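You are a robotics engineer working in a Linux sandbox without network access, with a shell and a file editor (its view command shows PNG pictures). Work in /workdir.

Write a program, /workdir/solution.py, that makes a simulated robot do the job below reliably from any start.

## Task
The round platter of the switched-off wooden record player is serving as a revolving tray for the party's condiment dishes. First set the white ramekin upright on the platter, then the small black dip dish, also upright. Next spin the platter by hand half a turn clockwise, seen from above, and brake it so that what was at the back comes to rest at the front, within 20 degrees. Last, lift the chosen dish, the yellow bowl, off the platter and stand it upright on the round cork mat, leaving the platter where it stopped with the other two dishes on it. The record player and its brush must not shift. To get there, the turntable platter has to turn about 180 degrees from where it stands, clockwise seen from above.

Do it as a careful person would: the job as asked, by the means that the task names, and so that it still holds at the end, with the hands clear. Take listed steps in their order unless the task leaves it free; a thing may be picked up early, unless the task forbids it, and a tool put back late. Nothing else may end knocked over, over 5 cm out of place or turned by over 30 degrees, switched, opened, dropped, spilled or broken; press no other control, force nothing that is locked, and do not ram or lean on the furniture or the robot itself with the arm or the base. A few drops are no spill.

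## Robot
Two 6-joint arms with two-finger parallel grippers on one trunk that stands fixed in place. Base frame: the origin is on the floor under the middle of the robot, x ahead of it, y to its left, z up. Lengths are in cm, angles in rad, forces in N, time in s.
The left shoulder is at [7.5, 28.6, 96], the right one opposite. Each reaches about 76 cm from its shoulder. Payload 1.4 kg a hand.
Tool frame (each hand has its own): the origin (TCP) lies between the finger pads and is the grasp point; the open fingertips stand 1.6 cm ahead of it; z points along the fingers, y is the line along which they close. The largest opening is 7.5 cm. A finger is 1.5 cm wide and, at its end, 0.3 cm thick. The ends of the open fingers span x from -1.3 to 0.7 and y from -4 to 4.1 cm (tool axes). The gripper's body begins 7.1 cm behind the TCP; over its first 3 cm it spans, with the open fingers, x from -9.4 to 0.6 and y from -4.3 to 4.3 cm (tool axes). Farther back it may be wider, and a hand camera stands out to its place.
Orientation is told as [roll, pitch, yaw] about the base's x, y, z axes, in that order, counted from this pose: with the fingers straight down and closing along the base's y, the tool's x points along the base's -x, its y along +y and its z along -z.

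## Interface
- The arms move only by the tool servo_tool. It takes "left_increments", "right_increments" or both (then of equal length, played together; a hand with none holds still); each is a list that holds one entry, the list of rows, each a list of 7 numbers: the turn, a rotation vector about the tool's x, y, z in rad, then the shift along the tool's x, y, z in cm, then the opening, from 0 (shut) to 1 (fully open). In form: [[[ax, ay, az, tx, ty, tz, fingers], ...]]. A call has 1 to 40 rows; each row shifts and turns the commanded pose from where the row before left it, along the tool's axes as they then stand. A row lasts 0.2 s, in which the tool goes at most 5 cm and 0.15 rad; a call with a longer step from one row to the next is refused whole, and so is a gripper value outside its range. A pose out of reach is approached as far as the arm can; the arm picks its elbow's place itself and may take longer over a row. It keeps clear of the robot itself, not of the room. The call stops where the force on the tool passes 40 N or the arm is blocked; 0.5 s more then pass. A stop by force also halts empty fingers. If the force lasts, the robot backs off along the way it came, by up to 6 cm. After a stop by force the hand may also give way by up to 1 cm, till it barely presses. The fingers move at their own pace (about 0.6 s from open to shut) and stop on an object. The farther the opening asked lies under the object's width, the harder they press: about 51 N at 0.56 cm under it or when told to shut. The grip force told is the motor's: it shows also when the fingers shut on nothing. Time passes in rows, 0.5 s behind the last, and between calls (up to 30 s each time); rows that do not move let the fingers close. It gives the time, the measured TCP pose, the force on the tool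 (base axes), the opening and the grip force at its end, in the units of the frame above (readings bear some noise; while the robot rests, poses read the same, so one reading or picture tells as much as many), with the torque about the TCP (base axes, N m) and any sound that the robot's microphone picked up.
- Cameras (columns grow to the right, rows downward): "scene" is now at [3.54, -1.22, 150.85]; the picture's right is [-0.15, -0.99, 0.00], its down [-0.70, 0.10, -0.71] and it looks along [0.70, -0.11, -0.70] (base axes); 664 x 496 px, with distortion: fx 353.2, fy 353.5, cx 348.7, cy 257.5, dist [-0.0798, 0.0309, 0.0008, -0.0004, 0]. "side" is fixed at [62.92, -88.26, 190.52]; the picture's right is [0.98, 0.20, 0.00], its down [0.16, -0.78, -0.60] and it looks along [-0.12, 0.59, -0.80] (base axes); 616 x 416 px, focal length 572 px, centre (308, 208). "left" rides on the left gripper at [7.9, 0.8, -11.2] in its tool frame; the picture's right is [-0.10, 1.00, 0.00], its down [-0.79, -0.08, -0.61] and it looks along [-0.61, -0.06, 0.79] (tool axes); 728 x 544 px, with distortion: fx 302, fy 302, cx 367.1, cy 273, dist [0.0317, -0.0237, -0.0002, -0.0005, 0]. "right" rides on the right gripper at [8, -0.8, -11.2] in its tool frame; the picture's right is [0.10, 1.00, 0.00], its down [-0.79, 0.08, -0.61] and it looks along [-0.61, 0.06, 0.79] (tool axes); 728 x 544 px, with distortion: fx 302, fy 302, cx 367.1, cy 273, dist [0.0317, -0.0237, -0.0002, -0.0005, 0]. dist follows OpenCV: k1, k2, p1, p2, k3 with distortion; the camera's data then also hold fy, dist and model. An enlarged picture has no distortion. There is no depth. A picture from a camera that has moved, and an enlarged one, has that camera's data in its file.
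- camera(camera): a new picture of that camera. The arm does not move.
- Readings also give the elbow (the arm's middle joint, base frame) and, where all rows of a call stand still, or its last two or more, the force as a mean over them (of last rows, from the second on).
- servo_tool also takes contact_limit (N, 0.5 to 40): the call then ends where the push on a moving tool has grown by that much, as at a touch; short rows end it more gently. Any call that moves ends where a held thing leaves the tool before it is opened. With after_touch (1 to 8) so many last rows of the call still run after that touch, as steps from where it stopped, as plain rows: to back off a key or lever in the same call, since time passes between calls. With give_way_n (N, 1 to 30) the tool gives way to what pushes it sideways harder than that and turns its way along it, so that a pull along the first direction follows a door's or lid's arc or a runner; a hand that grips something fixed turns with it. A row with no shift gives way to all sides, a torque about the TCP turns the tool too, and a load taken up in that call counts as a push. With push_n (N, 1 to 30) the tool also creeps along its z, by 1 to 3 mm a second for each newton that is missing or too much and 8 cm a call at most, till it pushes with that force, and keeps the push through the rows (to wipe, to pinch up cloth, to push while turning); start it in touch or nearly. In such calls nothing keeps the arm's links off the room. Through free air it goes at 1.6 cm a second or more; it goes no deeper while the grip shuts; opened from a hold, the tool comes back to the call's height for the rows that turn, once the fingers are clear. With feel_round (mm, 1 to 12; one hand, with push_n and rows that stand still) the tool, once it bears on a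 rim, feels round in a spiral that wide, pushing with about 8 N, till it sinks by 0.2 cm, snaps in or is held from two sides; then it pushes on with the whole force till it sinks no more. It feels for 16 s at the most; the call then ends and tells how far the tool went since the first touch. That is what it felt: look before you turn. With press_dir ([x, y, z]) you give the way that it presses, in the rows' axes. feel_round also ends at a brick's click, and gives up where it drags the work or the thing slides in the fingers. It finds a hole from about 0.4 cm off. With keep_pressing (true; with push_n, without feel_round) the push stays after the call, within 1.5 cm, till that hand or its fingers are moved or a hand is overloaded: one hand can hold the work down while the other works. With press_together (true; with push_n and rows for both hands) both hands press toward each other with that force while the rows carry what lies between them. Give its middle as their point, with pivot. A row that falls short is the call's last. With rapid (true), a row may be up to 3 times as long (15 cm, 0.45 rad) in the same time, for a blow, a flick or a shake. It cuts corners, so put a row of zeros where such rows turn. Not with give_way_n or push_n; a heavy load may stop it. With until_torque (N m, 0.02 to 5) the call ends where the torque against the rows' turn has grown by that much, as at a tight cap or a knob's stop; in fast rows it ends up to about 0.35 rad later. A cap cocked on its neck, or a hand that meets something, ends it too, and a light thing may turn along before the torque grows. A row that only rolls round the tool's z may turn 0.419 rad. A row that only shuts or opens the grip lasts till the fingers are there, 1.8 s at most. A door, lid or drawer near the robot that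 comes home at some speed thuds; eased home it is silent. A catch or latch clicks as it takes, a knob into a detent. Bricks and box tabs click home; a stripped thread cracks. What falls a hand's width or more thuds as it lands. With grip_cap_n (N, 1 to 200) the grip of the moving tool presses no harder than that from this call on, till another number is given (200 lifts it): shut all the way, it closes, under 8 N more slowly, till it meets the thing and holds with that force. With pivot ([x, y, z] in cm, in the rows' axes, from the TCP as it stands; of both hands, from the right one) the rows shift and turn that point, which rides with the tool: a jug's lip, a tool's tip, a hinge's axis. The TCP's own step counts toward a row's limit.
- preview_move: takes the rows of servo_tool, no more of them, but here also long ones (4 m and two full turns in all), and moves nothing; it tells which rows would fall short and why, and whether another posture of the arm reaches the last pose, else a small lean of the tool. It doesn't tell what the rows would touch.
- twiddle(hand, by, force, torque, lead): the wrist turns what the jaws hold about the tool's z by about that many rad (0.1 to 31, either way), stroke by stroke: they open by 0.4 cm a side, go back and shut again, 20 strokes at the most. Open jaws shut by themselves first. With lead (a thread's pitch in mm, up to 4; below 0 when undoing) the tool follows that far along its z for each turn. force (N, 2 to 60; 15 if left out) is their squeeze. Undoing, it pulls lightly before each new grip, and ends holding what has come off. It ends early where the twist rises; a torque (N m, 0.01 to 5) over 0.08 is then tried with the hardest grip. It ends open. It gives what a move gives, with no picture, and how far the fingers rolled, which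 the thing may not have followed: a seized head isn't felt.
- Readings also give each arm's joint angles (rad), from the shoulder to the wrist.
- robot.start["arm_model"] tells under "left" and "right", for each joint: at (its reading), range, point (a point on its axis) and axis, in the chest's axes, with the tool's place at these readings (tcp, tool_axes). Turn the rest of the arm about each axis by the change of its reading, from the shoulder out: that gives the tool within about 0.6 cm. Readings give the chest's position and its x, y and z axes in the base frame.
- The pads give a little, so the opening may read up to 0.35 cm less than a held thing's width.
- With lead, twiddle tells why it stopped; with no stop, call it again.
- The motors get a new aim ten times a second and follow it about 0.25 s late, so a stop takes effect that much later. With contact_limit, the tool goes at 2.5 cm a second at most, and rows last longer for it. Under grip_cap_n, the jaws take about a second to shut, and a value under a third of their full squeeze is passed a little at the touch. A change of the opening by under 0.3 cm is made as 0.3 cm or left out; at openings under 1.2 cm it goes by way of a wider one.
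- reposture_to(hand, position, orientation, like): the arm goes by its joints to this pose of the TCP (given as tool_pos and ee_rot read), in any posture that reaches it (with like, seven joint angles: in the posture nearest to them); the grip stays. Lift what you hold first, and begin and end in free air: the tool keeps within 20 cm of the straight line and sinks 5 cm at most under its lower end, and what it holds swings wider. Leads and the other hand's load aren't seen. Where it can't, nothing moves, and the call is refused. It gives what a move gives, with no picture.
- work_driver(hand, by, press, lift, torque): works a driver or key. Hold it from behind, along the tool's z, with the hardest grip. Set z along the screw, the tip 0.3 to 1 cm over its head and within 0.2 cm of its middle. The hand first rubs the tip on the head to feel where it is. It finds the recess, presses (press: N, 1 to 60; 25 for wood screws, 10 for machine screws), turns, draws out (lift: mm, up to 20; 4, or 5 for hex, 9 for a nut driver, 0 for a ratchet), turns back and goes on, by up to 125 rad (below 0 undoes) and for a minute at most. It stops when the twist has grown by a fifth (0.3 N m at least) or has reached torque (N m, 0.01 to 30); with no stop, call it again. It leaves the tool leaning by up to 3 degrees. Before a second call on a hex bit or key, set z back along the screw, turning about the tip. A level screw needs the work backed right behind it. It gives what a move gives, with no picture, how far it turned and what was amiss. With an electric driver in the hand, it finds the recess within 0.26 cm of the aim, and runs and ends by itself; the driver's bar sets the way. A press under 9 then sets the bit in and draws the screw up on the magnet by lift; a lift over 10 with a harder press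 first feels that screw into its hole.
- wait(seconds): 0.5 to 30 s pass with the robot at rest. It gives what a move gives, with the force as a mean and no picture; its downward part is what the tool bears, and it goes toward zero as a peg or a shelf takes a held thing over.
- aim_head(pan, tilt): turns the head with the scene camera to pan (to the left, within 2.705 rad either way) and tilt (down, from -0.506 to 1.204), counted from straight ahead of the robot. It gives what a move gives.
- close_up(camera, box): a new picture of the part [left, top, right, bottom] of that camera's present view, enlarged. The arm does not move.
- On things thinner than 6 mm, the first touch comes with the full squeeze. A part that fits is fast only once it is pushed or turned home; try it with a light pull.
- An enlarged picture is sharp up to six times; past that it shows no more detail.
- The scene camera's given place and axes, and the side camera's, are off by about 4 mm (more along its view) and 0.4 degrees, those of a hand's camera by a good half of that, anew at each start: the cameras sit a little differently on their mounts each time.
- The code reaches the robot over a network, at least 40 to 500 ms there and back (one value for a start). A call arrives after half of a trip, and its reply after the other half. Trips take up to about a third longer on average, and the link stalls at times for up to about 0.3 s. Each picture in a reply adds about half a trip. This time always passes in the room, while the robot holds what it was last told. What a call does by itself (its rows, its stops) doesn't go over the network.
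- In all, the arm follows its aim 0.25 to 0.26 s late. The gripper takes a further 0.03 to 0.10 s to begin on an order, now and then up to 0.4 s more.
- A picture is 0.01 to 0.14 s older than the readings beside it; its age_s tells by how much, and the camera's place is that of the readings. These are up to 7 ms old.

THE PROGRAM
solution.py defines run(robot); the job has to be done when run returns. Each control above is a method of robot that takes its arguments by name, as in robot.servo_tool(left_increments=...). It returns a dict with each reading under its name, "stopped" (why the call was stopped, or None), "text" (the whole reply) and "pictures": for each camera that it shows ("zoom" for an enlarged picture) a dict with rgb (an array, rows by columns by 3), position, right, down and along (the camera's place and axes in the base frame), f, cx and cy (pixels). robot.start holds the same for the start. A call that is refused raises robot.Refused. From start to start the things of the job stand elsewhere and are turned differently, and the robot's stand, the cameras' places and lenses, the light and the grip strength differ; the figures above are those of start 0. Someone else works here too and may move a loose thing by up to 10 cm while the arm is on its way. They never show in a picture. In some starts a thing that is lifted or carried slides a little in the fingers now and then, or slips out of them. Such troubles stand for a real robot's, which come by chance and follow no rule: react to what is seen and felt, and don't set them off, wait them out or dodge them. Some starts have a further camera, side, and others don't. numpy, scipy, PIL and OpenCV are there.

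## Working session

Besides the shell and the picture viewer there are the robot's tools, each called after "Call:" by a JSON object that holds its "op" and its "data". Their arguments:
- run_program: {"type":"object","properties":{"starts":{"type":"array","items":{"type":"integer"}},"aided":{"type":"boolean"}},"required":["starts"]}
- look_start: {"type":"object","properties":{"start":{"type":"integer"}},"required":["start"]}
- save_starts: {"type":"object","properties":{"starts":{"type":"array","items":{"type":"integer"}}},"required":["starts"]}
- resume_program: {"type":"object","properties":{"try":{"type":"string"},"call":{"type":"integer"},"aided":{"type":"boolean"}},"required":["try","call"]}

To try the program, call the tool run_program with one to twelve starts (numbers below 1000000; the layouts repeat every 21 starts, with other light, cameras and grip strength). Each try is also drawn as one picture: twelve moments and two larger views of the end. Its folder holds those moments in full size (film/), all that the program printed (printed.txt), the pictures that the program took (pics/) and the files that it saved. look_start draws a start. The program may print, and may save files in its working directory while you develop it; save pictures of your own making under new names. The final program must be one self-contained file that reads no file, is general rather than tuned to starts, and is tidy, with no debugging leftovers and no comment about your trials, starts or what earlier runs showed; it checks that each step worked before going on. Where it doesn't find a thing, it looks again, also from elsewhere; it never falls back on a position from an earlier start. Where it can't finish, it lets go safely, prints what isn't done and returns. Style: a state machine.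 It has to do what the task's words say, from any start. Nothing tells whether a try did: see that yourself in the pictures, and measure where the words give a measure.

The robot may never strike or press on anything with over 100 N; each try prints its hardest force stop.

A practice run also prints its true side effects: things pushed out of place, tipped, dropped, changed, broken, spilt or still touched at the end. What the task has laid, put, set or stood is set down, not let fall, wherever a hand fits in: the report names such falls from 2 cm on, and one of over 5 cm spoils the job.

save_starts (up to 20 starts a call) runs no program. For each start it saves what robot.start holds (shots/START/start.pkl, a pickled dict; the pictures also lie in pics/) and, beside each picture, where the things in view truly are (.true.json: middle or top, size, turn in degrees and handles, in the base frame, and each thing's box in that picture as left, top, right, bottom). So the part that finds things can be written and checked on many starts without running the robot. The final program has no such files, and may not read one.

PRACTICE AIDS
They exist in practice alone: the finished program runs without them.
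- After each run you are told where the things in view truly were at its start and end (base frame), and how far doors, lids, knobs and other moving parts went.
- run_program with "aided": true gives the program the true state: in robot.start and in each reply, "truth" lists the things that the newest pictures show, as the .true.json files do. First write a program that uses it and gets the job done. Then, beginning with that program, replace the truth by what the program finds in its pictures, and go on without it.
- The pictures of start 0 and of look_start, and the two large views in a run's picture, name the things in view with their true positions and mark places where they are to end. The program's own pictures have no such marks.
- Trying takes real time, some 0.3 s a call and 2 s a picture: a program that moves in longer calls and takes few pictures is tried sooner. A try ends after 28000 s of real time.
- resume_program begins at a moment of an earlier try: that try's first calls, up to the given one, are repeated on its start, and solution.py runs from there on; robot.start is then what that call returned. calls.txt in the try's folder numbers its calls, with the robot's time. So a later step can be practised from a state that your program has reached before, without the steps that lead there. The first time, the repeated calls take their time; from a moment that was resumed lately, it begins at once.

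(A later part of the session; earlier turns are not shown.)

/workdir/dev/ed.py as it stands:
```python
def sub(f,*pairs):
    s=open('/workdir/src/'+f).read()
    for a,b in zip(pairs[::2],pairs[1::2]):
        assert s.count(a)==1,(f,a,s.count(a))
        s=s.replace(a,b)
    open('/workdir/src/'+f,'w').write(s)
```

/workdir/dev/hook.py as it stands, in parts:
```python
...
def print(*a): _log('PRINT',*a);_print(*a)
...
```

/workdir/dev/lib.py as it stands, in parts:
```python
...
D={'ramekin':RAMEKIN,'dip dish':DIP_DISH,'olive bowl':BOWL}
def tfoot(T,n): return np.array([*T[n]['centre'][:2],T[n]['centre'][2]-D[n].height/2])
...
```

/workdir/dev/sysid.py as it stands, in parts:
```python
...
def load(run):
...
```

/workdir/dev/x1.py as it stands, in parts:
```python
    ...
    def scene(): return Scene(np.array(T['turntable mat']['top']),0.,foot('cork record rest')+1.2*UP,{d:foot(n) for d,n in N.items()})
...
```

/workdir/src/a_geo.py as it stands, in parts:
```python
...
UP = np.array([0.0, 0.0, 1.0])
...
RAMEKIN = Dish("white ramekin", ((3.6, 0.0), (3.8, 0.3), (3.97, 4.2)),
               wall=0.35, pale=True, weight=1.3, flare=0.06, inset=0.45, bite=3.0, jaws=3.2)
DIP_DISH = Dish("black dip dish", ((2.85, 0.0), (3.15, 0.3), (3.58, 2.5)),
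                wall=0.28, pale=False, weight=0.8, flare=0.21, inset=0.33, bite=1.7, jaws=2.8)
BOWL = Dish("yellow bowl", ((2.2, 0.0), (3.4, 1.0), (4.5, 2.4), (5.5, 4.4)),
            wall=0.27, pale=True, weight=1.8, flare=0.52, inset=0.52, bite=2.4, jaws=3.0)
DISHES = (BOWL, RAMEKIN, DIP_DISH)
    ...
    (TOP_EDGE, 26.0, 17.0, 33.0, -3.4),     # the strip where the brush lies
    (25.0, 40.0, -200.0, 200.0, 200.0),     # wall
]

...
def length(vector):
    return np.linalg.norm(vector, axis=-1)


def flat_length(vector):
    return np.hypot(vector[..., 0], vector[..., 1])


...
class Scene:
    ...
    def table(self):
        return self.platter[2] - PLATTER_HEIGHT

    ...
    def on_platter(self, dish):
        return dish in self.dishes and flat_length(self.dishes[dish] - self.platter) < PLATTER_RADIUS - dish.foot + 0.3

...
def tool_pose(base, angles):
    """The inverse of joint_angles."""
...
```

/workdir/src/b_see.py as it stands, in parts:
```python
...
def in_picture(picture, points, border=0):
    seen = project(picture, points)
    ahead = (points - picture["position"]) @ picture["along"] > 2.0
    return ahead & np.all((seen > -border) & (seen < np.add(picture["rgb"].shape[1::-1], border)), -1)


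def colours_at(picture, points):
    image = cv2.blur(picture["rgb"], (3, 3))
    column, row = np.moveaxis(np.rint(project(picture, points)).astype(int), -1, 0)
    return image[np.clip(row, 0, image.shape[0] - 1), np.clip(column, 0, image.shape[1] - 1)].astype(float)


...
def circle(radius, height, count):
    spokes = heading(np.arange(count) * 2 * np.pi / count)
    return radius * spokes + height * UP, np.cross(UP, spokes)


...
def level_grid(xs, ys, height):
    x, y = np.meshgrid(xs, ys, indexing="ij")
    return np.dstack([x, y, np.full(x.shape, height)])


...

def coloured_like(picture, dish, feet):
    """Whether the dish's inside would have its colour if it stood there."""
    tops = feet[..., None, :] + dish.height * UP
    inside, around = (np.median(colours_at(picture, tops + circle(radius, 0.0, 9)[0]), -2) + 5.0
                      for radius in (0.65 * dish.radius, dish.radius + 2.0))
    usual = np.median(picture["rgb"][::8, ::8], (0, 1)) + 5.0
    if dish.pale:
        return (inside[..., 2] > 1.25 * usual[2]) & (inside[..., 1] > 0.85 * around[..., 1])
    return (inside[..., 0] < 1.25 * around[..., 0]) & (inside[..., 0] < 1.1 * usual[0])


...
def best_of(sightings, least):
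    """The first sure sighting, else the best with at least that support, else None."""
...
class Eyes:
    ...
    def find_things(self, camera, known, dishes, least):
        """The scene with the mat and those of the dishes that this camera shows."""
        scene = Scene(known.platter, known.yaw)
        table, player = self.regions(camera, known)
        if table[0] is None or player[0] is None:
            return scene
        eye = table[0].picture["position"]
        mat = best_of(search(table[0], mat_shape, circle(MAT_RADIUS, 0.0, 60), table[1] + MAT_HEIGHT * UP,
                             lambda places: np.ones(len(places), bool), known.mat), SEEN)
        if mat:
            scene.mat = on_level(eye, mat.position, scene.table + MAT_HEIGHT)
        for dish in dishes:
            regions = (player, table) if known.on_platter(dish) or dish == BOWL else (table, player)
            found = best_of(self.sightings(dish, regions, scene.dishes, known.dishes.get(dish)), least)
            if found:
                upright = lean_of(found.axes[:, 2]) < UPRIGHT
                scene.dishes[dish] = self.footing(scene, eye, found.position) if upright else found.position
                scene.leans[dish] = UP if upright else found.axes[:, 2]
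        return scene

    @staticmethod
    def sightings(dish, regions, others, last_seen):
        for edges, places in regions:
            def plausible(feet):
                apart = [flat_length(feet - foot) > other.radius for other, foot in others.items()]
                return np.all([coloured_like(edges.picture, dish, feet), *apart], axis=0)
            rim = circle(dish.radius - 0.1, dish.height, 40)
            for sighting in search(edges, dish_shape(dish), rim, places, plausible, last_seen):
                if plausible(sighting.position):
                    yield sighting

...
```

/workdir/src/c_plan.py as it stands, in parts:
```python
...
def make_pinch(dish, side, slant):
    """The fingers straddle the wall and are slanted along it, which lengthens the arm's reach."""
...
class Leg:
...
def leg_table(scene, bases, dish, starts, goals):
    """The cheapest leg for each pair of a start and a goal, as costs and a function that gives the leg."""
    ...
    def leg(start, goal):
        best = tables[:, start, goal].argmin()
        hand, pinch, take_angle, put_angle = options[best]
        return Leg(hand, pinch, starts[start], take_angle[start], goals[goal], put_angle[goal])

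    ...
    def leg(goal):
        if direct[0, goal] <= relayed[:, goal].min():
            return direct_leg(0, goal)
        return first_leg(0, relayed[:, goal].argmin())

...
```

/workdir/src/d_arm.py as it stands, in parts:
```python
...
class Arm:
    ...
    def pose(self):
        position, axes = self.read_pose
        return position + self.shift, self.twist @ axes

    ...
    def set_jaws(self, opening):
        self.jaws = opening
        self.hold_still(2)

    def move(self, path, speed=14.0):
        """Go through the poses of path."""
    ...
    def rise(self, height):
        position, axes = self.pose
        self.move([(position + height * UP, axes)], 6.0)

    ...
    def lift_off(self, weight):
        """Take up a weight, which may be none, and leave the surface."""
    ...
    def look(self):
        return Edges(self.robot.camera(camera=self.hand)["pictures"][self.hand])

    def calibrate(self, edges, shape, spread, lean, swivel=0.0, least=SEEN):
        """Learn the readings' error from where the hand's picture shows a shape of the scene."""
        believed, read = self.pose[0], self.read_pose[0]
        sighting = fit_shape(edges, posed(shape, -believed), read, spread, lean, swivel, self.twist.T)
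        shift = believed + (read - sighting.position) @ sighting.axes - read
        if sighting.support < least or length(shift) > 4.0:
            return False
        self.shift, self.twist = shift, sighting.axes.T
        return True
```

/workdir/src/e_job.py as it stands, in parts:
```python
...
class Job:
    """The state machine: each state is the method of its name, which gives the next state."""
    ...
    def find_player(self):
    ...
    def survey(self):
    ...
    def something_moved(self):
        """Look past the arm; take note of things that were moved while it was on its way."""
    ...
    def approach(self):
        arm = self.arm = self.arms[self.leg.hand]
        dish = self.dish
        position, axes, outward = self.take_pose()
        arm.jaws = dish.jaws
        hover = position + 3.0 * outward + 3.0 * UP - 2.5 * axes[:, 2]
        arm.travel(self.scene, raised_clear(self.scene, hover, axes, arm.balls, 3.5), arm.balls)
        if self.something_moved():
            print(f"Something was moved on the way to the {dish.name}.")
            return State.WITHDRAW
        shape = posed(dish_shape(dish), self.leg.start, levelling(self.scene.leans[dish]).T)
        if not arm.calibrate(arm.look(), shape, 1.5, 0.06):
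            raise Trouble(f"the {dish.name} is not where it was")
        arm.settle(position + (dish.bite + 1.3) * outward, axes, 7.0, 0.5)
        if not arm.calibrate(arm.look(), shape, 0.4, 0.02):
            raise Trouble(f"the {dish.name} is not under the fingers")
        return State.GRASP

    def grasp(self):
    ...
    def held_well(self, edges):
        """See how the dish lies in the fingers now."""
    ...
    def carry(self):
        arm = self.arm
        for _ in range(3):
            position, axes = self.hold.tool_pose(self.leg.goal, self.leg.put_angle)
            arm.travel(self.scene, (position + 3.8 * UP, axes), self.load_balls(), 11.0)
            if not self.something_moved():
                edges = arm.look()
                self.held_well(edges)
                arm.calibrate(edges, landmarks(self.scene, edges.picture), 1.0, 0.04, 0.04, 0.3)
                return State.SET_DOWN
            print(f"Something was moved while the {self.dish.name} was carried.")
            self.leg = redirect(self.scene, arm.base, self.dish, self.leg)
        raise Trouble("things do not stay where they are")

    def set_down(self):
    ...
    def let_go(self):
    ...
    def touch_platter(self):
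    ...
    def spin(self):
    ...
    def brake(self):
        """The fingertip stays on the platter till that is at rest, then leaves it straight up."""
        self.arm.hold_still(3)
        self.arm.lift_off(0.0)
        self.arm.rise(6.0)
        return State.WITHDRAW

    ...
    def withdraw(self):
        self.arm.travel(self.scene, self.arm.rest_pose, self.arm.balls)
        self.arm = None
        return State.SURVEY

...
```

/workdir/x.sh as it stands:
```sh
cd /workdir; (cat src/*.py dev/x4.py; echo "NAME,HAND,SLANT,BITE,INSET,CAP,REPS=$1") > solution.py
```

```bash
cd /workdir && cat dev/fits.py; ls -la runs/021_start8/ | head; python3 - <<'E'
import pickle,numpy as np
np.set_printoptions(precision=1,suppress=True)
o=pickle.load(open('runs/021_start8/out.pkl','rb'))
for i,f in enumerate(o['fits'][:60]):
    if 'find_player' not in f['who']: print(i,f['t'],f['pic'],f['who'][-40:],'%.2f'%f['support'],f['args'][0],f['position'],'%.2f'%f['axes'][2,2])
E
```

```text
# usage: fits.py run_folder idx...   (or substring of who)
exec(open('/workdir/dev/lib.py').read())
o=pickle.load(open(sys.argv[1]+'/out.pkl','rb'))
sel=[]
crop=True
for a in sys.argv[2:]:
    if a=='full': crop=False
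    elif a.isdigit(): sel.append(int(a))
    else: sel+=[i for i,f in enumerate(o['fits']) if a in f['who']]
grid([draw(o['pics'][o['fits'][i]['pic']],[o['fits'][i]['fit']],crop=crop,size=(520,390),text='%d %s %.2f'%(i,o['fits'][i]['who'],o['fits'][i]['support'])) for i in sel],cols=min(3,len(sel)))
total 143108
drwxr-xr-x  4 agent agent      4096 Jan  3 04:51 .
drwxr-xr-x 45 agent agent      4096 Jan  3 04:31 ..
-rw-r--r--  1 agent agent      4470 Jan  1  1970 calls.txt
drwxr-xr-x  2 agent agent      4096 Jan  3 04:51 film
-rw-r--r--  1 agent agent   1349530 Jan  1  1970 film.png
-rw-r--r--  1 agent agent     18800 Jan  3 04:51 log.txt
-rw-r--r--  1 agent agent 145060458 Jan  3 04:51 out.pkl
drwxr-xr-x  2 agent agent     12288 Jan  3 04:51 pics
-rw-r--r--  1 agent agent      1777 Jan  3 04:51 printed.txt
4 7.6 1 search<best_of<find_things<survey 0.94 [ 70.1 -23.2  74.8] [ 70.4 -23.5  74.4] 1.00
5 7.6 2 rch<sightings<best_of<find_things<survey 0.92 [70.3 11.5 81.4] [71.  11.7 80.9] 1.00
6 7.6 1 rch<sightings<best_of<find_things<survey 0.98 [ 49.8 -27.4  73.6] [ 49.9 -27.7  73.3] 1.00
7 7.6 1 rch<sightings<best_of<find_things<survey 0.98 [ 47.  -26.4  73.6] [ 49.8 -27.7  73.5] 1.00
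8 7.6 1 rch<sightings<best_of<find_things<survey 0.98 [ 50.9 -25.3  73.6] [ 49.9 -27.7  73.4] 1.00
9 7.6 1 rch<sightings<best_of<find_things<survey 0.98 [ 49.8 -27.4  73.6] [ 49.8 -27.7  73.4] 1.00
10 7.6 1 rch<sightings<best_of<find_things<survey 0.95 [ 47.  -26.4  73.6] [ 49.7 -27.7  73.6] 1.00
11 7.6 1 rch<sightings<best_of<find_things<survey 0.98 [ 50.9 -25.3  73.6] [ 49.7 -27.7  73.6] 1.00
12 7.6 2 rch<sightings<best_of<find_things<survey 0.27 [77.  -8.5 81.4] [ 76.7 -10.2  81.4] 1.00
13 7.6 2 rch<sightings<best_of<find_things<survey 0.26 [75.2 -9.9 81.4] [ 75.8 -10.1  82.2] 1.00
14 7.6 2 rch<sightings<best_of<find_things<survey 0.17 [77.  20.2 81.4] [78.1 20.8 82.1] 1.00
15 7.6 2 rch<sightings<best_of<find_things<survey 0.37 [77.  -8.5 81.4] [ 76.6 -10.3  79.8] 0.96
16 7.6 2 rch<sightings<best_of<find_things<survey 0.37 [75.2 -9.9 81.4] [72.7 -8.1 78.8] 0.98
17 7.6 2 rch<sightings<best_of<find_things<survey 0.26 [77.  20.2 81.4] [75.4 21.1 78.5] 0.95
18 7.6 1 rch<sightings<best_of<find_things<survey 0.78 [ 56.8 -40.7  73.6] [ 57.  -41.1  73.1] 1.00
19 7.6 3 search<best_of<find_things<survey 0.92 [ 70.1 -23.2  74.8] [ 70.4 -23.5  74.4] 1.00
20 7.6 4 rch<sightings<best_of<find_things<survey 0.86 [70.3 11.5 81.4] [70.9 11.7 81. ] 1.00
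21 7.6 3 rch<sightings<best_of<find_things<survey 0.96 [ 49.8 -27.4  73.6] [ 49.9 -27.7  73.4] 1.00
22 7.6 3 rch<sightings<best_of<find_things<survey 0.82 [ 56.8 -40.7  73.6] [ 56.9 -40.8  73.4] 1.00
23 31.9 5 _of<find_things<something_moved<approach 0.96 [ 70.  -23.4  74.8] [ 70.3 -23.5  74.5] 1.00
24 31.9 6 ings<best_of<find_things<something_moved 0.94 [70.5 11.6 81.4] [71.  11.6 81. ] 1.00
25 31.9 5 ings<best_of<find_things<something_moved 0.87 [ 49.7 -27.7  73.6] [ 49.7 -27.6  73.6] 1.00
26 31.9 5 ings<best_of<find_things<something_moved 0.87 [ 47.  -26.4  73.6] [ 49.7 -27.6  73.8] 1.00
27 31.9 5 ings<best_of<find_things<something_moved 0.21 [ 44.2 -42.8  73.6] [ 44.1 -42.7  73.8] 1.00
28 31.9 5 ings<best_of<find_things<something_moved 0.86 [ 50.9 -27.1  73.6] [ 49.8 -27.7  73.6] 1.00
29 31.9 5 ings<best_of<find_things<something_moved 0.86 [ 47.  -26.4  73.6] [ 49.7 -27.6  73.7] 1.00
30 31.9 5 ings<best_of<find_things<something_moved 0.23 [ 44.2 -42.8  73.6] [ 42.3 -40.7  73.4] 0.98
31 31.9 5 ings<best_of<find_things<something_moved 0.87 [ 50.9 -27.1  73.6] [ 49.8 -27.7  73.6] 1.00
32 31.9 6 ings<best_of<find_things<something_moved 0.19 [77.  -9.2 81.4] [ 77.2 -10.1  81.1] 1.00
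33 31.9 6 ings<best_of<find_things<something_moved 0.22 [74.9 -9.9 81.4] [ 75.9 -10.1  82.1] 1.00
34 31.9 6 ings<best_of<find_things<something_moved 0.15 [77.  20.2 81.4] [78.  20.6 82.4] 1.00
35 31.9 6 ings<best_of<find_things<something_moved 0.51 [77.  -9.2 81.4] [ 75.6 -10.4  79.1] 0.84
36 31.9 6 ings<best_of<find_things<something_moved 0.39 [74.9 -9.9 81.4] [73.9 -8.3 77.6] 0.98
37 31.9 6 ings<best_of<find_things<something_moved 0.14 [77.  20.2 81.4] [77.9 20.6 82.6] 1.00
38 31.9 5 ings<best_of<find_things<something_moved 0.23 [ 56.7 -40.8  73.6] [ 57.3 -39.7  74. ] 1.00
39 31.9 5 ings<best_of<find_things<something_moved 0.47 [ 48.1 -26.4  73.6] [ 48.2 -26.6  74.2] 1.00
40 31.9 5 ings<best_of<find_things<something_moved 0.58 [ 50.9 -28.1  73.6] [ 51.  -28.2  74.2] 0.99
41 31.9 5 ings<best_of<find_things<something_moved 0.34 [ 49.8 -41.1  73.6] [ 50.1 -41.3  73.5] 1.00
42 31.9 5 ings<best_of<find_things<something_moved 0.61 [ 48.1 -26.4  73.6] [ 49.4 -27.3  76.5] 0.99
43 31.9 5 ings<best_of<find_things<something_moved 0.67 [ 50.9 -28.1  73.6] [ 52.6 -29.4  72. ] 0.95
44 31.9 5 ings<best_of<find_things<something_moved 0.37 [ 49.8 -41.1  73.6] [ 50.  -41.6  73.9] 0.93
45 31.9 6 ings<best_of<find_things<something_moved 0.24 [72.1 -7.4 81.4] [71.4 -7.4 82.1] 1.00
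46 31.9 6 ings<best_of<find_things<something_moved 0.31 [72.1 -9.9 81.4] [71.9 -9.6 81.3] 1.00
47 31.9 6 ings<best_of<find_things<something_moved 0.25 [72.4 25.5 81.4] [72.4 25.6 80.9] 1.00
48 31.9 6 ings<best_of<find_things<something_moved 0.29 [72.1 -7.4 81.4] [71.9 -7.5 81.1] 0.98
49 31.9 6 ings<best_of<find_things<something_moved 0.30 [72.1 -9.9 81.4] [71.9 -9.5 81.3] 0.99
50 31.9 6 ings<best_of<find_things<something_moved 0.29 [72.4 25.5 81.4] [71.9 25.6 81.4] 0.99
51 45.5 7 search<best_of<find_things<survey 0.95 [ 70.  -23.4  74.8] [ 70.2 -23.4  74.6] 1.00
52 45.5 8 rch<sightings<best_of<find_things<survey 0.91 [70.5 11.6 81.4] [71.  11.7 81. ] 1.00
53 45.5 7 rch<sightings<best_of<find_things<survey 0.98 [ 49.7 -27.7  73.6] [ 49.8 -27.7  73.6] 1.00
54 45.5 7 rch<sightings<best_of<find_things<survey 0.97 [ 49.8 -27.4  73.6] [ 49.8 -27.7  73.5] 1.00
55 45.5 7 rch<sightings<best_of<find_things<survey 0.61 [ 52.6 -29.4  72. ] [ 52.2 -29.3  72.1] 1.00
56 45.5 7 rch<sightings<best_of<find_things<survey 0.78 [ 56.8 -40.7  73.6] [ 56.9 -40.9  73.4] 1.00
57 56.4 9 _of<find_things<something_moved<approach 0.95 [ 70.  -23.4  74.8] [ 70.3 -23.4  74.5] 1.00
58 56.4 10 ings<best_of<find_things<something_moved 0.93 [70.5 11.6 81.4] [71.1 11.7 80.9] 1.00
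59 56.4 9 ings<best_of<find_things<something_moved 0.90 [ 49.7 -27.7  73.6] [ 49.9 -27.7  73.5] 1.00
```

```bash
cd /workdir && python3 dev/fits.py runs/021_start8 full 6 25 43; python3 - <<'E'
exec(open('/workdir/dev/lib.py').read())
o=pickle.load(open('runs/021_start8/out.pkl','rb'))
for i,d in ((6,RAMEKIN),(21,RAMEKIN),(25,RAMEKIN),(43,DIP_DISH),(18,DIP_DISH),(5,BOWL)):
    f=o['fits'][i];picture=o['pics'][f['pic']];tops=f['position']+d.height*UP
    print(i,[np.median(colours_at(picture, tops + circle(radius, 0.0, 9)[0]), -2) + 5.0 for radius in (0.65 * d.radius, d.radius + 2.0)],np.median(picture["rgb"][::8, ::8], (0, 1)) + 5.0)
E
```

```text
6 [array([ 147.,  145.,  140.]), array([ 171.,  148.,  109.])] [ 179.  155.  116.]
21 [array([ 155.,  153.,  152.]), array([ 173.,  150.,  108.])] [ 179.  155.  115.]
25 [array([ 130.,  134.,  119.]), array([ 168.,  144.,  103.])] [ 178.  161.  121.]
43 [array([ 144.,  139.,  127.]), array([ 155.,  131.,   94.])] [ 178.  161.  121.]
18 [array([ 61.,  62.,  66.]), array([ 162.,  141.,  102.])] [ 179.  155.  116.]
5 [array([ 227.,  234.,  232.]), array([ 118.,   87.,   83.])] [ 140.  107.   96.]
```

View /tmp/s.png

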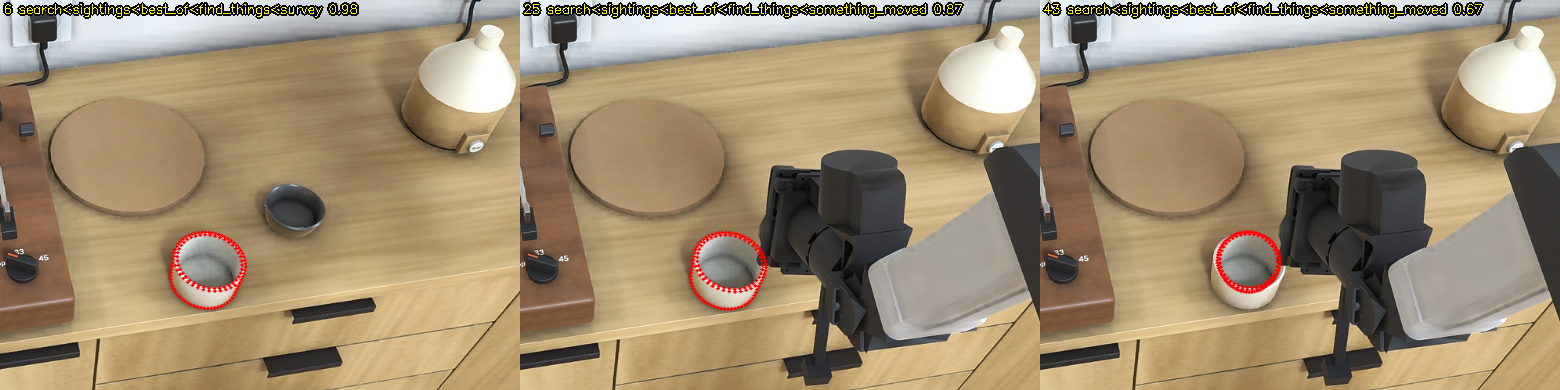

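```bash
cd /workdir && ls shots | tr '\n' ' '; ls shots/0 shots/0/pics; du -sh runs; df -h /workdir | tail -1; cat > dev/col.py <<'E'
exec(open('/workdir/dev/lib.py').read())
from collections import defaultdict
S=defaultdict(list)
def feat(picture,d,foot,plat):
    tops=foot+d.height*UP
    ins=colours_at(picture,tops+circle(.65*d.radius,0,12)[0]).mean(-1)+5
    ar=np.median(colours_at(picture,tops+circle(d.radius+2,0,12)[0]).mean(-1))+5
    us=np.median(picture['rgb'][::8,::8].mean(-1))+5
    q=np.percentile(ins,[25,50,75])
    return np.r_[q/us,q/ar,q[1]]
for r in sorted(glob.glob('runs/0[012]*/out.pkl')):
    try: o=pickle.load(open(r,'rb'));sc=o['scenes']
    except Exception: continue
    for s in sc[:8]:
        for pic in o['pics'][s['npic']-2:s['npic']]:
            for d in DISHES:
                f=s['dishes'].get(d.name)
                if f is not None and in_picture(pic,f,-30):
                    S[d.name,'platter' if f[2]>80 else 'table','side' if pic['position'][2]>170 else 'head'].append(feat(pic,d,f,s['platter']))
for k in sorted(S): a=np.array(S[k]);print(k,len(a));print('   ',a.min(0),a.max(0))
E
python3 dev/col.py
```

```text
0 1 10 2 3 4 5 6 7 8 9 shots/0:
pics
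start.pkl

shots/0/pics:
000_left.json
000_left.png
000_left.true.json
000_right.json
000_right.png
000_right.true.json
000_scene.json
000_scene.png
000_scene.true.json
000_side.json
000_side.png
000_side.true.json
2.0G	runs
/dev/vda        252G  3.4G   78G   5% /
('black dip dish', 'platter', 'head') 89
    [  0.5    0.62   0.67   0.67   0.79   0.91  54.  ] [  0.64   0.74   0.82   0.88   1.13   1.26  82.33]
('black dip dish', 'table', 'head') 62
    [  0.29   0.37   0.39   0.3    0.38   0.4   40.33] [  0.41   0.46   0.49   0.47   0.52   0.56  70.33]
('white ramekin', 'platter', 'head') 112
    [   1.19    1.28    1.53    1.02    1.09    1.31  124.  ] [   1.67    1.82    2.05    2.14    2.25    2.55  181.67]
('white ramekin', 'table', 'head') 32
    [   0.86    1.04    1.12    0.92    1.1     1.2   123.33] [   1.1     1.3     1.5     1.25    1.49    1.77  172.33]
('yellow bowl', 'platter', 'head') 125
    [   1.56    1.63    1.81    2.05    2.19    2.44  167.33] [   2.16    2.29    2.5     2.89    3.09    3.37  242.67]
('yellow bowl', 'table', 'head') 26
    [   1.27    1.36    1.62    1.53    1.6     1.8   171.5 ] [   1.59    1.71    1.92    1.78    1.86    2.11  241.83]
```

```bash
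cd /workdir && cat > dev/col.py <<'E'
exec(open('/workdir/dev/lib.py').read())
from collections import defaultdict
S=defaultdict(list)
def feat(picture,d,foot,ref):
    ins=colours_at(picture,foot+d.height*UP+circle(.65*d.radius,0,12)[0]).mean(-1)
    return np.r_[np.percentile(ins,[25,50,75])/ref,ref]
def tab(pic,plat): return np.median(colours_at(pic,plat+level_grid(np.arange(-19,22),np.arange(-72,-28),-7.8)).mean(-1))
for r in sorted(glob.glob('runs/0[012]*/out.pkl')):
    try: o=pickle.load(open(r,'rb'));sc=o['scenes']
    except Exception: continue
    if not sc: continue
    st=r.split('start')[1].split('/')[0]
    T={t['name']:t for f in glob.glob('shots/%s/pics/*.true.json'%st) for t in (lambda j:j if isinstance(j,list) else j['things'])(json.load(open(f)))}
    off=sc[0]['platter']-T['turntable platter']['centre']
    e=[flat_length(sc[0]['dishes'][D[n].name]-off-T[n]['centre']) for n in D if D[n].name in sc[0]['dishes']]
    if max(e)>.8: print(r,e)
    for s in sc[:8]:
        ref=tab(o['pics'][s['npic']-2],s['platter'])
        for pic in o['pics'][s['npic']-2:s['npic']]:
            for d in DISHES:
                f=s['dishes'].get(d.name)
                if f is not None and in_picture(pic,f,-30):
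                    S[d.name,'platter' if f[2]>80 else 'table','side' if pic['position'][2]>170 else 'head'].append(feat(pic,d,f,ref))
for st in range(11):
    s=pickle.load(open('shots/%d/start.pkl'%st,'rb'))
    T={t['name']:t for f in glob.glob('shots/%s/pics/*.true.json'%st) for t in (lambda j:j if isinstance(j,list) else j['things'])(json.load(open(f)))}
    if 'side' in s['pictures']:
        pic=s['pictures']['side'];ref=tab(pic,np.add(T['turntable platter']['centre'],[0,0,.8]))
        for n,d in D.items(): S[d.name,'-','side'].append(feat(pic,d,tfoot(T,n),ref))
for k in sorted(S): a=np.array(S[k]);print(k,len(a),a.min(0),a.max(0))
E
python3 dev/col.py
```

```text
('black dip dish', '-', 'side') 11 [  0.22   0.28   0.31  81.83] [   0.35    0.42    0.46  119.  ]
('black dip dish', 'platter', 'head') 89 [   0.35    0.45    0.5   103.67] [   0.44    0.53    0.6   145.  ]
('black dip dish', 'table', 'head') 62 [  0.27   0.35   0.37  99.  ] [   0.41    0.47    0.49  141.33]
('white ramekin', '-', 'side') 11 [  0.68   0.78   0.86  81.83] [   0.89    1.15    1.4   119.  ]
('white ramekin', 'platter', 'head') 112 [   0.91    0.98    1.19  102.67] [   1.19    1.3     1.46  145.  ]
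('white ramekin', 'table', 'head') 32 [  0.9    1.08   1.18  99.  ] [   1.15    1.32    1.59  140.33]
('yellow bowl', '-', 'side') 11 [  0.99   1.06   1.13  81.83] [   1.2     1.4     1.61  119.  ]
('yellow bowl', 'platter', 'head') 125 [  1.24   1.38   1.56  99.  ] [   1.6     1.69    1.84  145.  ]
('yellow bowl', 'table', 'head') 26 [   1.34    1.44    1.73  103.67] [   1.63    1.74    1.96  143.  ]
```

```bash
cd /workdir && python3 - <<'E'
exec(open('dev/ed.py').read())
sub('b_see.py','''def coloured_like(picture, dish, feet):
    """Whether the dish's inside would have its colour if it stood there."""
    tops = feet[..., None, :] + dish.height * UP
    inside, around = (np.median(colours_at(picture, tops + circle(radius, 0.0, 9)[0]), -2) + 5.0
                      for radius in (0.65 * dish.radius, dish.radius + 2.0))
    usual = np.median(picture["rgb"][::8, ::8], (0, 1)) + 5.0
    if dish.pale:
        return (inside[..., 2] > 1.25 * usual[2]) & (inside[..., 1] > 0.85 * around[..., 1])
    return (inside[..., 0] < 1.25 * around[..., 0]) & (inside[..., 0] < 1.1 * usual[0])
''','''def brightness_at(picture, points):
    return np.median(colours_at(picture, points).mean(-1), -1)


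def coloured_like(picture, dish, feet, wood):
    """Whether the dish's inside would be as pale or dark, beside the table's wood, if it stood there."""
    inside = brightness_at(picture, feet[..., None, :] + circle(0.65 * dish.radius, dish.height, 9)[0])
    return inside > 0.6 * wood if dish.pale else inside < 0.7 * wood
''',
'''        for dish in dishes:
            regions = (player, table) if known.on_platter(dish) or dish == BOWL else (table, player)
            found = best_of(self.sightings(dish, regions, scene.dishes, known.dishes.get(dish)), least)
''','''        wood = brightness_at(table[0].picture, table[1])
        for dish in dishes:
            regions = (player, table) if known.on_platter(dish) or dish == BOWL else (table, player)
            found = best_of(self.sightings(dish, regions, wood, scene.dishes, known.dishes.get(dish)), least)
''',
"def sightings(dish, regions, others, last_seen):","def sightings(dish, regions, wood, others, last_seen):",
"coloured_like(edges.picture, dish, feet)","coloured_like(edges.picture, dish, feet, wood)")
E
grep -B12 -A25 'not under' runs/021_start5/log.txt | cut -c1-170 | sed 's/  */ /g'
```

```text
 272.4 l rows 31 [ 25.12 45.83 99.2 ] Fz 1.8 open 2.65 0.1 err [ 0. -0.27 0.22] 0.3
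 272.4 -> SURVEY
 272.4 SCENE [ 63.1 24.49 82.02] yaw 0.0 mat [ 72.08 -17.85 75.42] bowl [ 53.92 -14.56 74.22] 0; ramekin [ 65.33 17.1 82.02] 0; dish [ 71.33 25.88 82.02] 0; ang
 272.4 -> CHOOSE
 272.4 LEG yellow bowl right cost 0 side -1 slant 32 take 248 put 232 [ 72.08 -17.85 75.42]
 272.4 -> APPROACH
 282.1 r rows 18 [ 49.65 -20.55 85.45] Fz 2.8 open 3.0 0.2 err [-0.04 0.01 0.02] 0.2
 282.1 fit#137 calibrate<approach sup 0.93 d [ 0.29 0.1 0.09] rot [ 0.02 -2.32 0. ]
 282.1 CAL right True shift [-0.3 -0.1 -0.08] twist [-0.02 2.32 0. ]
 289.3 r rows 8 [ 51.04 -20.54 81.08] Fz 2.5 open 3.0 0.0 err [-0.14 -0.12 -0.11] 0.3
 289.3 fit#138 calibrate<approach sup 0.36 d [ 0.05 -0.76 -1.79] rot [-1.8 2.2 -0.07]
 289.3 CAL right False shift [-0.3 -0.1 -0.08] twist [-0.02 2.32 0. ]
 289.3 PRINT APPROACH: the yellow bowl is not under the fingers
 291.4 r rows 1 [ 51.04 -20.54 81.09] Fz 1.5 open 3.0 0.0 
 293.1 r rows 4 [ 51.84 -20.27 81.84] Fz -2.5 open 3.0 0.0 bear 1.56 rose 0.75 load 0.33
 294.4 r rows 2 [ 52.36 -19.94 82.61] Fz -1.9 open 3.0 0.1 bear 1.23 rose 0.77 load 0.03
 297.2 r rows 10 [ 52.2 -19.97 88.55] Fz -2.2 open 3.0 0.0 err [-0.16 -0.03 -0.06] 0.1
 297.2 -> WITHDRAW
 301.8 r rows 18 [ 25.11 -46.06 99.28] Fz -3.3 open 3.0 0.0 err [-0.01 0.06 0.3 ] 0.2
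 301.8 -> SURVEY
 301.8 SCENE [ 63.1 24.49 82.02] yaw 0.0 mat [ 72.24 -17.79 75.42] bowl [55.15 -9.15 74.22] 0; ramekin [ 65.4 17.07 82.02] 0; dish [ 71.19 25.87 82.02] 0; angle 
 301.8 -> CHOOSE
 301.8 LEG yellow bowl right cost 0 side -1 slant 32 take 255 put 225 [ 72.24 -17.79 75.42]
 301.8 -> APPROACH
 312.0 r rows 20 [ 51.89 -16.01 84.91] Fz 0.9 open 3.0 0.0 err [ 0.15 -0.35 -0.52] 0.9
 312.0 fit#166 calibrate<approach sup 0.95 d [-0.1 0.19 0.05] rot [ 0.92 -0.15 0.04]
 312.0 CAL right True shift [-0.2 -0.28 -0.13] twist [-0.93 2.47 -0.02]
 319.4 r rows 6 [ 53.39 -15.38 81.32] Fz 1.3 open 3.0 0.0 err [ 0.18 -0.06 0.12] 0.3
 319.4 fit#167 calibrate<approach sup 0.91 d [-0.01 0.09 0.11] rot [-0.13 -0.3 -0.01]
 319.4 CAL right True shift [-0.2 -0.37 -0.23] twist [-0.81 2.77 -0.01]
 319.4 -> GRASP
 323.6 r rows 11 [ 53.57 -13.5 78.02] Fz 2.6 open 3.0 0.1 err [-0.11 0.04 0.03] 0.4
 325.2 r rows 2 [ 53.81 -13.37 78.24] Fz 2.0 open 0.36 50.0 
 325.2 -> LIFT
 326.9 r rows 4 [ 54.3 -13.19 78.83] Fz -4.8 open 0.36 49.7 bear 3.18 rose 0.59 load 2.31
 328.2 r rows 2 [ 54.77 -13.06 79.41] Fz -4.2 open 0.36 50.3 bear 3.12 rose 0.58 load 2.29
 330.2 r rows 6 [ 53.69 -13.65 80.83] Fz -4.3 open 0.36 50.0 err [ 0.01 -0.11 0.04] 0.2
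 330.2 fit#168 best_of<held_well<lift sup 0.72 d [ 0.21 0.03 -0.34] rot [-0.64 0.99 -0.02]
```

```bash
cd /workdir && python3 dev/fits.py runs/021_start5 full 137 138 167
```

```text
(no output)
```

View /tmp/s.png

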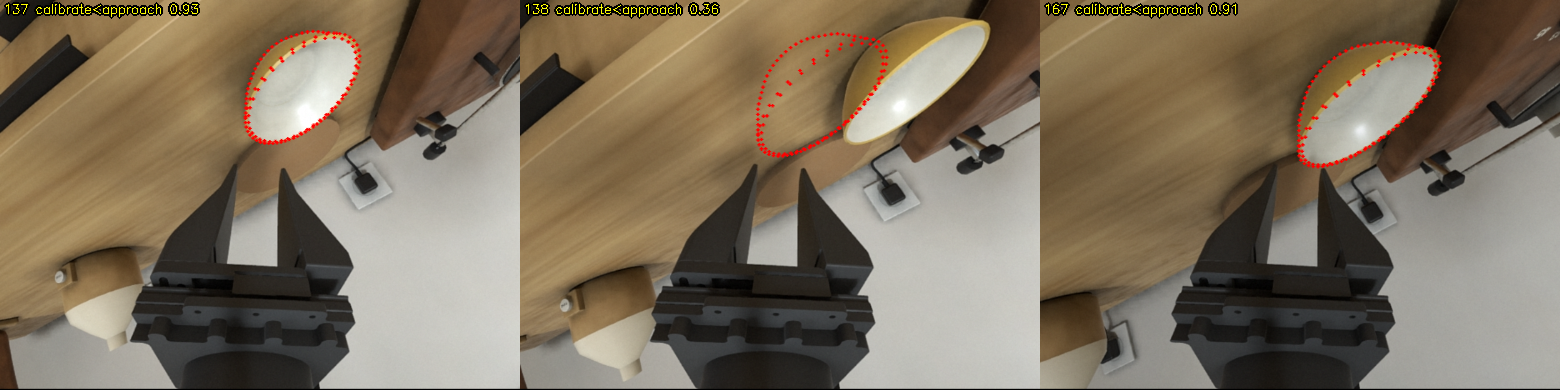

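```bash
cd /workdir && for s in 0 2 3; do echo == $s; grep -v 'fit#' runs/021_start$s/log.txt | grep -v -- '->' | grep -B7 -A7 'PRINT.*left the tool' | grep -v bear| cut -c1-200 | sed 's/  */ /g'; done; echo; grep -v 'fit#' runs/021_start3/log.txt | grep -v -- '->' | grep -A13 -m1 STROKE | cut -c1-200 | sed 's/  */ /g'
```

```text
== 0
 36.4 r rows 12 [ 53.5 -20.8 78.63] Fz 2.8 open 3.2 0.1 err [ 0.02 0.08 0.11] 0.6
 37.7 r rows 2 [ 53.54 -20.8 78.65] Fz 3.2 open 1.2 50.7 
 42.5 r rows 6 [ 53.62 -20.97 81.56] Fz -7.1 open 1.2 49.9 err [ 0.14 -0.09 0.24] 0.8
 42.5 HOLD True bite 2.79
 46.2 r rows 30 [ 54.24 -20.76 90.97] Fz -0.1 open 0.0 39.1 ['stopped in row 7 (right hand): the held thing left the tool; the commanded pose is now the measured one']
 46.2 PRINT CARRY: stopped in row 7 (right hand): the held thing left the tool; the commanded pose is now the measured one
 47.2 r rows 1 [ 54.23 -20.76 90.98] Fz -0.4 open 0.0 38.9 
 50.4 r rows 4 [ 54.65 -20.7 93.65] Fz -2.6 open 0.0 39.9 err [ 0. 0. -0.11] 0.3
 55.0 r rows 19 [ 25.31 -46.01 99.27] Fz -2.2 open 0.0 39.8 err [ 0.18 0.09 0.27] 0.4
 55.0 SCENE [ 62.48 14.75 83.77] yaw 0.4 mat [ 71.33 -25.25 77.17] bowl [ 69.71 12.26 83.77] 0; ramekin [ 55.81 -23.22 75.97] 0; dish [ 49.02 -34.49 75.97] 0; angle -0.0
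 55.0 LEG white ramekin right cost 0 side -1 slant 47 take 262 put 292 [ 53.47 14.12 83.77]
 63.9 r rows 17 [ 53.63 -26.87 86.09] Fz 1.3 open 3.2 0.1 err [-0.29 -0.15 -0.3 ] 0.3
== 2
 82.3 r rows 10 [ 52.27 -24.61 75.59] Fz 2.8 open 2.76 0.1 err [-0.09 0.02 0.24] 0.1
 83.5 r rows 2 [ 52.49 -24.51 75.71] Fz 1.6 open 0.8 58.0 
 87.6 r rows 6 [ 52.04 -24.61 77.89] Fz -2.8 open 0.8 57.9 err [-0.32 0.02 -0.26] 0.4
 87.6 HOLD True bite 1.35
 90.8 r rows 31 [ 52.84 -24.53 87.86] Fz -0.2 open 0.0 44.7 ['stopped in row 7 (right hand): the held thing left the tool; the commanded pose is now the measured one']
 90.8 PRINT CARRY: stopped in row 7 (right hand): the held thing left the tool; the commanded pose is now the measured one
 91.6 r rows 1 [ 52.84 -24.53 87.86] Fz -0.2 open 0.0 45.0 
 95.5 r rows 4 [ 53.92 -24.34 90.69] Fz -4.5 open 0.0 44.6 err [ 0. 0. -0.21] 0.3
 99.7 r rows 18 [ 25. -46.12 99.35] Fz -2.1 open 0.0 44.0 err [-0.11 -0.03 0.32] 0.4
 99.7 SCENE [ 63.39 20.17 80.9 ] yaw 0.1 mat [ 71.94 -23.55 74.3 ] bowl [ 70.76 17.43 80.9 ] 0; ramekin [ 58.03 25.72 80.9 ] 0; dish [ 55.12 -25.8 73.1 ] 0; angle -1.2
 99.7 LEG black dip dish right cost 0 side -1 slant 53 take 262 put 285 [ 56.26 14.99 80.9 ]
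== 3
 87.0 l rows 8 [ 52.35 -17.33 79.3 ] Fz 2.4 open 2.76 0.0 err [-0.04 0.14 -0.11] 0.4
 87.0 CAL left True shift [ 0.23 1.01 -0.78] twist [ 1.96 0.31 -1.81]
 89.9 l rows 9 [ 52.06 -18.11 76.4 ] Fz 3.3 open 2.76 0.0 err [-0.01 -0.1 -0.07] 0.1
 91.1 l rows 2 [ 52.16 -18.22 76.64] Fz 2.4 open 0.8 55.7 
 95.6 l rows 6 [ 52.35 -18.14 79.68] Fz 1.0 open 0.0 43.3 ['stopped in row 6 (left hand): the held thing left the tool; the commanded pose is now the measured one']
 95.6 PRINT LIFT: stopped in row 6 (left hand): the held thing left the tool; the commanded pose is now the measured one
 96.4 l rows 1 [ 52.34 -18.14 79.69] Fz -0.4 open 0.0 43.2 
 101.4 l rows 10 [ 52.83 -18.61 86.83] Fz -2.4 open 0.0 43.3 err [-0.05 0.1 -0.37] 0.3
 109.1 l rows 35 [ 24.99 46.18 99.05] Fz 1.7 open 0.0 42.7 err [-0.13 0.07 0.04] 0.2
 109.1 SCENE [ 62.74 20.14 82.02] yaw 0.3 mat [ 69.67 -23.03 75.42] bowl [ 70.1 17.47 82.02] 0; ramekin [ 62.29 27.74 82.02] 0; dish [ 51.62 -20.95 74.22] 0; angle -0.7
 109.1 LEG black dip dish right cost 0 side -1 slant 53 take 270 put 285 [ 56.25 15.42 82.02]

 161.9 STROKE left 11.5 [ 258. -176.93 40.11 0. ]
 169.6 l rows 24 [ 59.95 8.94 90.99] Fz 1.8 open 0.0 43.3 err [ 0.14 -0.16 -0.15] 0.4
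 169.6 CAL left True shift [ 0.12 0.65 -0.42] twist [ 1.69 1.05 1.91]
 174.4 l rows 14 [ 59.79 9.16 84.39] Fz 1.8 open 0.0 42.7 err [-0.02 0.07 0.36] 0.2
 175.4 l rows 2 [ 59.22 9.29 83.38] Fz 3.4 open 0.0 42.8 bear -1.25 rose -1.01 load 0.21
 176.8 l rows 4 [ 59.93 9.07 83.44] Fz 0.3 open 0.0 43.5 err [ 0.12 -0.02 0.06] 0.3
 178.0 l rows 2 [ 60.05 9.08 83.35] Fz 3.2 open 0.0 43.5 bear -1.26 rose -0.09 load -1.13
 179.0 l rows 2 [ 60.1 9.06 83.33] Fz 3.5 open 0.0 42.9 bear -2.38 rose -0.02 load -2.36
 187.6 l rows 40 [ 61.14 32.04 83.27] Fz 2.9 open 0.0 43.0 
 189.0 l rows 4 [ 63.34 32. 83.27] Fz 3.1 open 0.0 43.2 err [-0.32 0.49 -0.06] 1.2
 190.2 l rows 3 [ 63.34 32. 83.28] Fz 2.7 open 0.0 43.8 
 191.6 l rows 4 [ 63.82 31.71 83.79] Fz -2.7 open 0.0 42.6 bear 1.30 rose 0.51 load 0.59
 192.6 l rows 2 [ 64.47 31.66 84.71] Fz -1.8 open 0.0 43.1 bear 1.36 rose 0.92 load 0.13
 195.2 l rows 10 [ 64.26 31.55 90.41] Fz -2.9 open 0.0 43.0 err [-0.21 -0.11 -0.3 ] 0.5
```

```bash
cd /workdir && python3 - <<'E'
exec(open('dev/ed.py').read())
sub('a_geo.py','''    (25.0, 40.0, -200.0, 200.0, 200.0),     # wall
''','''    (-3.0, 26.0, -200.0, -72.0, 12.0),      # what else stands at the table's far end
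    (25.0, 40.0, -200.0, 200.0, 200.0),     # wall
''')
sub('d_arm.py',"if sighting.support < least or length(shift) > 4.0:","if sighting.support < least or length(shift) > 4.0 or flat_length(shift - self.shift) > 2.5 * spread:")
sub('e_job.py','''        if self.something_moved():
            print(f"Something was moved on the way to the {dish.name}.")
''','''        edges = arm.look()
        if self.something_moved():
            print(f"Something was moved on the way to the {dish.name}.")
''',"if not arm.calibrate(arm.look(), shape, 1.5, 0.06):","if not arm.calibrate(edges, shape, 1.5, 0.06):")
E
cat > dev/x4.py <<'E'


def run(robot):
    global all_pinches,RAMEKIN,DIP_DISH,BOWL,DISHES
    np.set_printoptions(precision=1,suppress=True,linewidth=200,sign=' ')
    if 'arm_model' not in robot.start:
        robot.start['arm_model']={h:{'point':[[6,y,-4],[8,y,0]]} for h,y in (('left',30),('right',-30))}
    robot.start.setdefault('pictures',{})
    if NAME=='ramekin': dish=RAMEKIN=replace(RAMEKIN,bite=BITE,inset=INSET)
    if NAME=='dip dish': dish=DIP_DISH=replace(DIP_DISH,bite=BITE,inset=INSET)
    if NAME=='olive bowl': dish=BOWL=replace(BOWL,bite=BITE,inset=INSET)
    DISHES=(BOWL,RAMEKIN,DIP_DISH)
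    all_pinches=lambda d:[make_pinch(d,s,np.radians(SLANT)) for s in (-1,1)]
    job=Job(robot);job.find_player();P=[];home=None
    for rep in range(REPS):
        job.survey()
        if dish not in job.scene.dishes: print('lost');break
        foot=job.scene.dishes[dish][None]
        if home is None: home=foot
        job.dish=dish
        try: job.leg=leg_table(job.scene,{HAND:job.bases[HAND]},dish,foot,home)[1](0,0)
        except IndexError:
            try: job.leg=leg_table(job.scene,job.bases,dish,foot,home)[1](0,0)
            except IndexError: print('no leg');break
        job.something_moved=lambda:False;out=[];hand=job.leg.hand;arm=job.arms[hand]
        def show(full=False):
            c=robot.camera(camera=hand);P.append(c['pictures'][hand]['rgb']);r=arm.reading
            t=[x for x in c['truth'] if x['name']==NAME] or [x for x in robot.camera(camera='scene')['truth'] if x['name']==NAME]
            out.append('none' if not t else '%s t%d'%(t[0]['centre'],t[0]['tilt']) if full else '%.2f/%.1f/%d'%(arm.opening,arm.pose[0][2]-t[0]['centre'][2],t[0]['tilt']))
        try:
            job.approach();job.grasp()
            if CAP: arm.reading=robot.servo_tool(**{hand+'_increments':[[[0.0]*7]]},grip_cap_n=CAP)
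            show(1);arm.lift_off(dish.weight);show()
            p,a=job.hold.tool_pose(job.leg.start,job.leg.take_angle)
            arm.move([(p+3*UP,a),(p+11*UP,a)],11.);show()
            job.held_well(arm.look())
            p,a=job.hold.tool_pose(job.leg.goal,job.leg.put_angle);arm.move([(p+3.8*UP,a)],8.)
            job.set_down();show();job.let_go()
        except Trouble as t:
            out.append(str(t)[:50]);robot.wait(seconds=2);show(1);job.hold=None;arm.set_jaws(3);arm.rise(4)
        print(rep,hand,'%.0f'%np.degrees(job.leg.take_angle),*out)
        job.arm=arm;job.withdraw()
    import pickle;pickle.dump(P,open('out.pkl','wb'))
E
sh x.sh "'ramekin','left',40,3.0,0.45,0,14"
```

```text
(no output)
```

Call:
{"op": "resume_program", "data": {"try": "013_start9", "call": 2, "aided": true}}

```text
start 9: the program ran to its end; ended at 609 s after 341 calls; force stops 0; side effects: ramekin was let fall 4 cm into its place; picture: runs/022_start9/film.png
truly, at the start (base frame, cm): ramekin middle [50.7, -13.2, 76.1], turned -175.0 degrees; turntable mat top [63.0, 19.5, 81.8], turned 90.0 degrees; dip dish middle [49.7, -26.1, 75.2], turned 115.0 degrees; turntable platter middle [63.0, 19.5, 81.0], turned to -0.0 degrees (shut 0.0, open 360.0); olive bowl middle [70.5, 17.0, 84.0], turned 90.0 degrees; cork record rest middle [71.6, -23.4, 74.6], turned -32.0 degrees; record brush middle [57.4, 43.8, 76.1], turned 20.0 degrees; record player middle [63.0, 15.0, 78.4], turned -90.0 degrees; record speed dial middle [50.5, -1.5, 80.9], turned to 0.0 degrees (shut 0.0, open 120.0); cue lever middle [67.3, -4.5, 83.9], turned to 59.9 degrees (shut 0.0, open 60.0); tone arm middle [69.3, -0.5, 84.5], turned to 0.0 degrees (shut 0.0, open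 28.0)
truly, at the end (base frame, cm): ramekin middle [50.4, -13.3, 76.1], turned 97.0 degrees; turntable mat top [63.0, 19.5, 81.8], turned 90.0 degrees; dip dish middle [49.7, -26.1, 75.2], turned 115.0 degrees; turntable platter middle [63.0, 19.5, 81.0], turned to -0.0 degrees (shut 0.0, open 360.0); olive bowl middle [70.5, 17.0, 84.0], turned 90.0 degrees; cork record rest middle [71.6, -23.4, 74.6], turned -32.0 degrees; record brush middle [57.4, 43.8, 76.1], turned 20.0 degrees; record player middle [63.0, 15.0, 78.4], turned -90.0 degrees
truly, parts that move: turntable platter turns from 0 (shut) to 360 (open) degrees: -0 at the start, -0 to -0 on the way, -0 at the end; record speed dial turns from 0 (shut) to 120 (open) degrees: 0 at the start, 0 to 0 on the way, 0 at the end; cue lever turns from 0 (shut) to 60 (open) degrees: 59.9 at the start, 59.9 to 59.9 on the way, 59.9 at the end; tone arm turns from 0 (shut) to 28 (open) degrees: 0 at the start, 0 to 0 on the way, 0 at the end; arm lift slides from 0 (shut) to 8 (open) mm: 8 at the start, 8 to 8 on the way, 8 at the end; sideboard top drawer slides from 0 (shut) to 288 (open) mm: 0 at the start, 0 to 0 on the way, 0 at the end; sideboard third drawer slides from 0 (shut) to 288 (open) mm: 0 at the start, 0 to 0 on the way, 0 at the end
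0 left 210 [51.2, -13.9, 76.2] t2 0.85/0.6/4 0.81/1.1/2 0.53/1.1/4
1 left 210 [50.9, -13.8, 76.2] t2 0.88/0.3/3 0.85/0.6/2 0.83/0.5/1
2 left 210 [50.7, -14.0, 76.3] t4 0.94/0.4/5 stopped in row 9 (left hand): the held thing left  [48.8, -16.0, 76.1] t0
3 left 202 [48.7, -16.4, 76.2] t2 0.81/0.4/3 0.81/0.5/2 0.81/0.4/2
4 left 210 [50.6, -13.4, 76.4] t5 0.70/0.1/6 0.70/0.2/4 0.69/0.3/0
5 left 210 [50.7, -13.5, 76.3] t2 0.66/-0.0/6 0.27/3.3/5 0.27/3.4/0
6 left 210 [50.8, -13.8, 76.2] t1 0.85/0.0/3 0.85/0.2/1 0.85/-0.1/1
7 left 210 [50.6, -13.6, 76.2] t1 0.88/0.2/3 0.88/0.1/1 0.87/0.1/1
8 left 210 [51.0, -13.5, 76.2] t2 0.94/0.3/3 0.86/0.4/5 0.86/0.6/2
9 left 210 [51.0, -13.9, 76.4] t4 0.94/0.2/6 0.94/0.4/4 0.94/0.4/1
10 left 210 [50.9, -13.8, 76.4] t5 0.70/0.3/7 0.69/0.5/4 0.69/0.6/0
11 left 210 [50.8, -13.7, 76.3] t2 0.69/0.3/3 0.68/0.4/2 0.68/0.4/0
12 left 210 [50.6, -13.6, 76.3] t4 0.60/0.2/5 0.60/0.5/3 0.59/0.5/1
13 left 210 [50.8, -13.4, 76.2] t1 0.78/0.2/4 0.78/0.5/0 0.77/0.2/1
```

```bash
cd /workdir && python3 - <<'E'
s=open('dev/x4.py').read()
s=s.replace("    for rep in range(REPS):\n","    if dish==BOWL: job.survey();job.touch_platter();job.spin();job.brake();job.withdraw()\n    for rep in range(REPS):\n")
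s=s.replace("print(rep,hand,","print(rep,'<%.0f>'%np.degrees(job.platter_angle),hand,")
open('dev/x4.py','w').write(s)
E
sh x.sh "'olive bowl','right',53,2.4,0.52,0,7"
```

```text
(no output)
```

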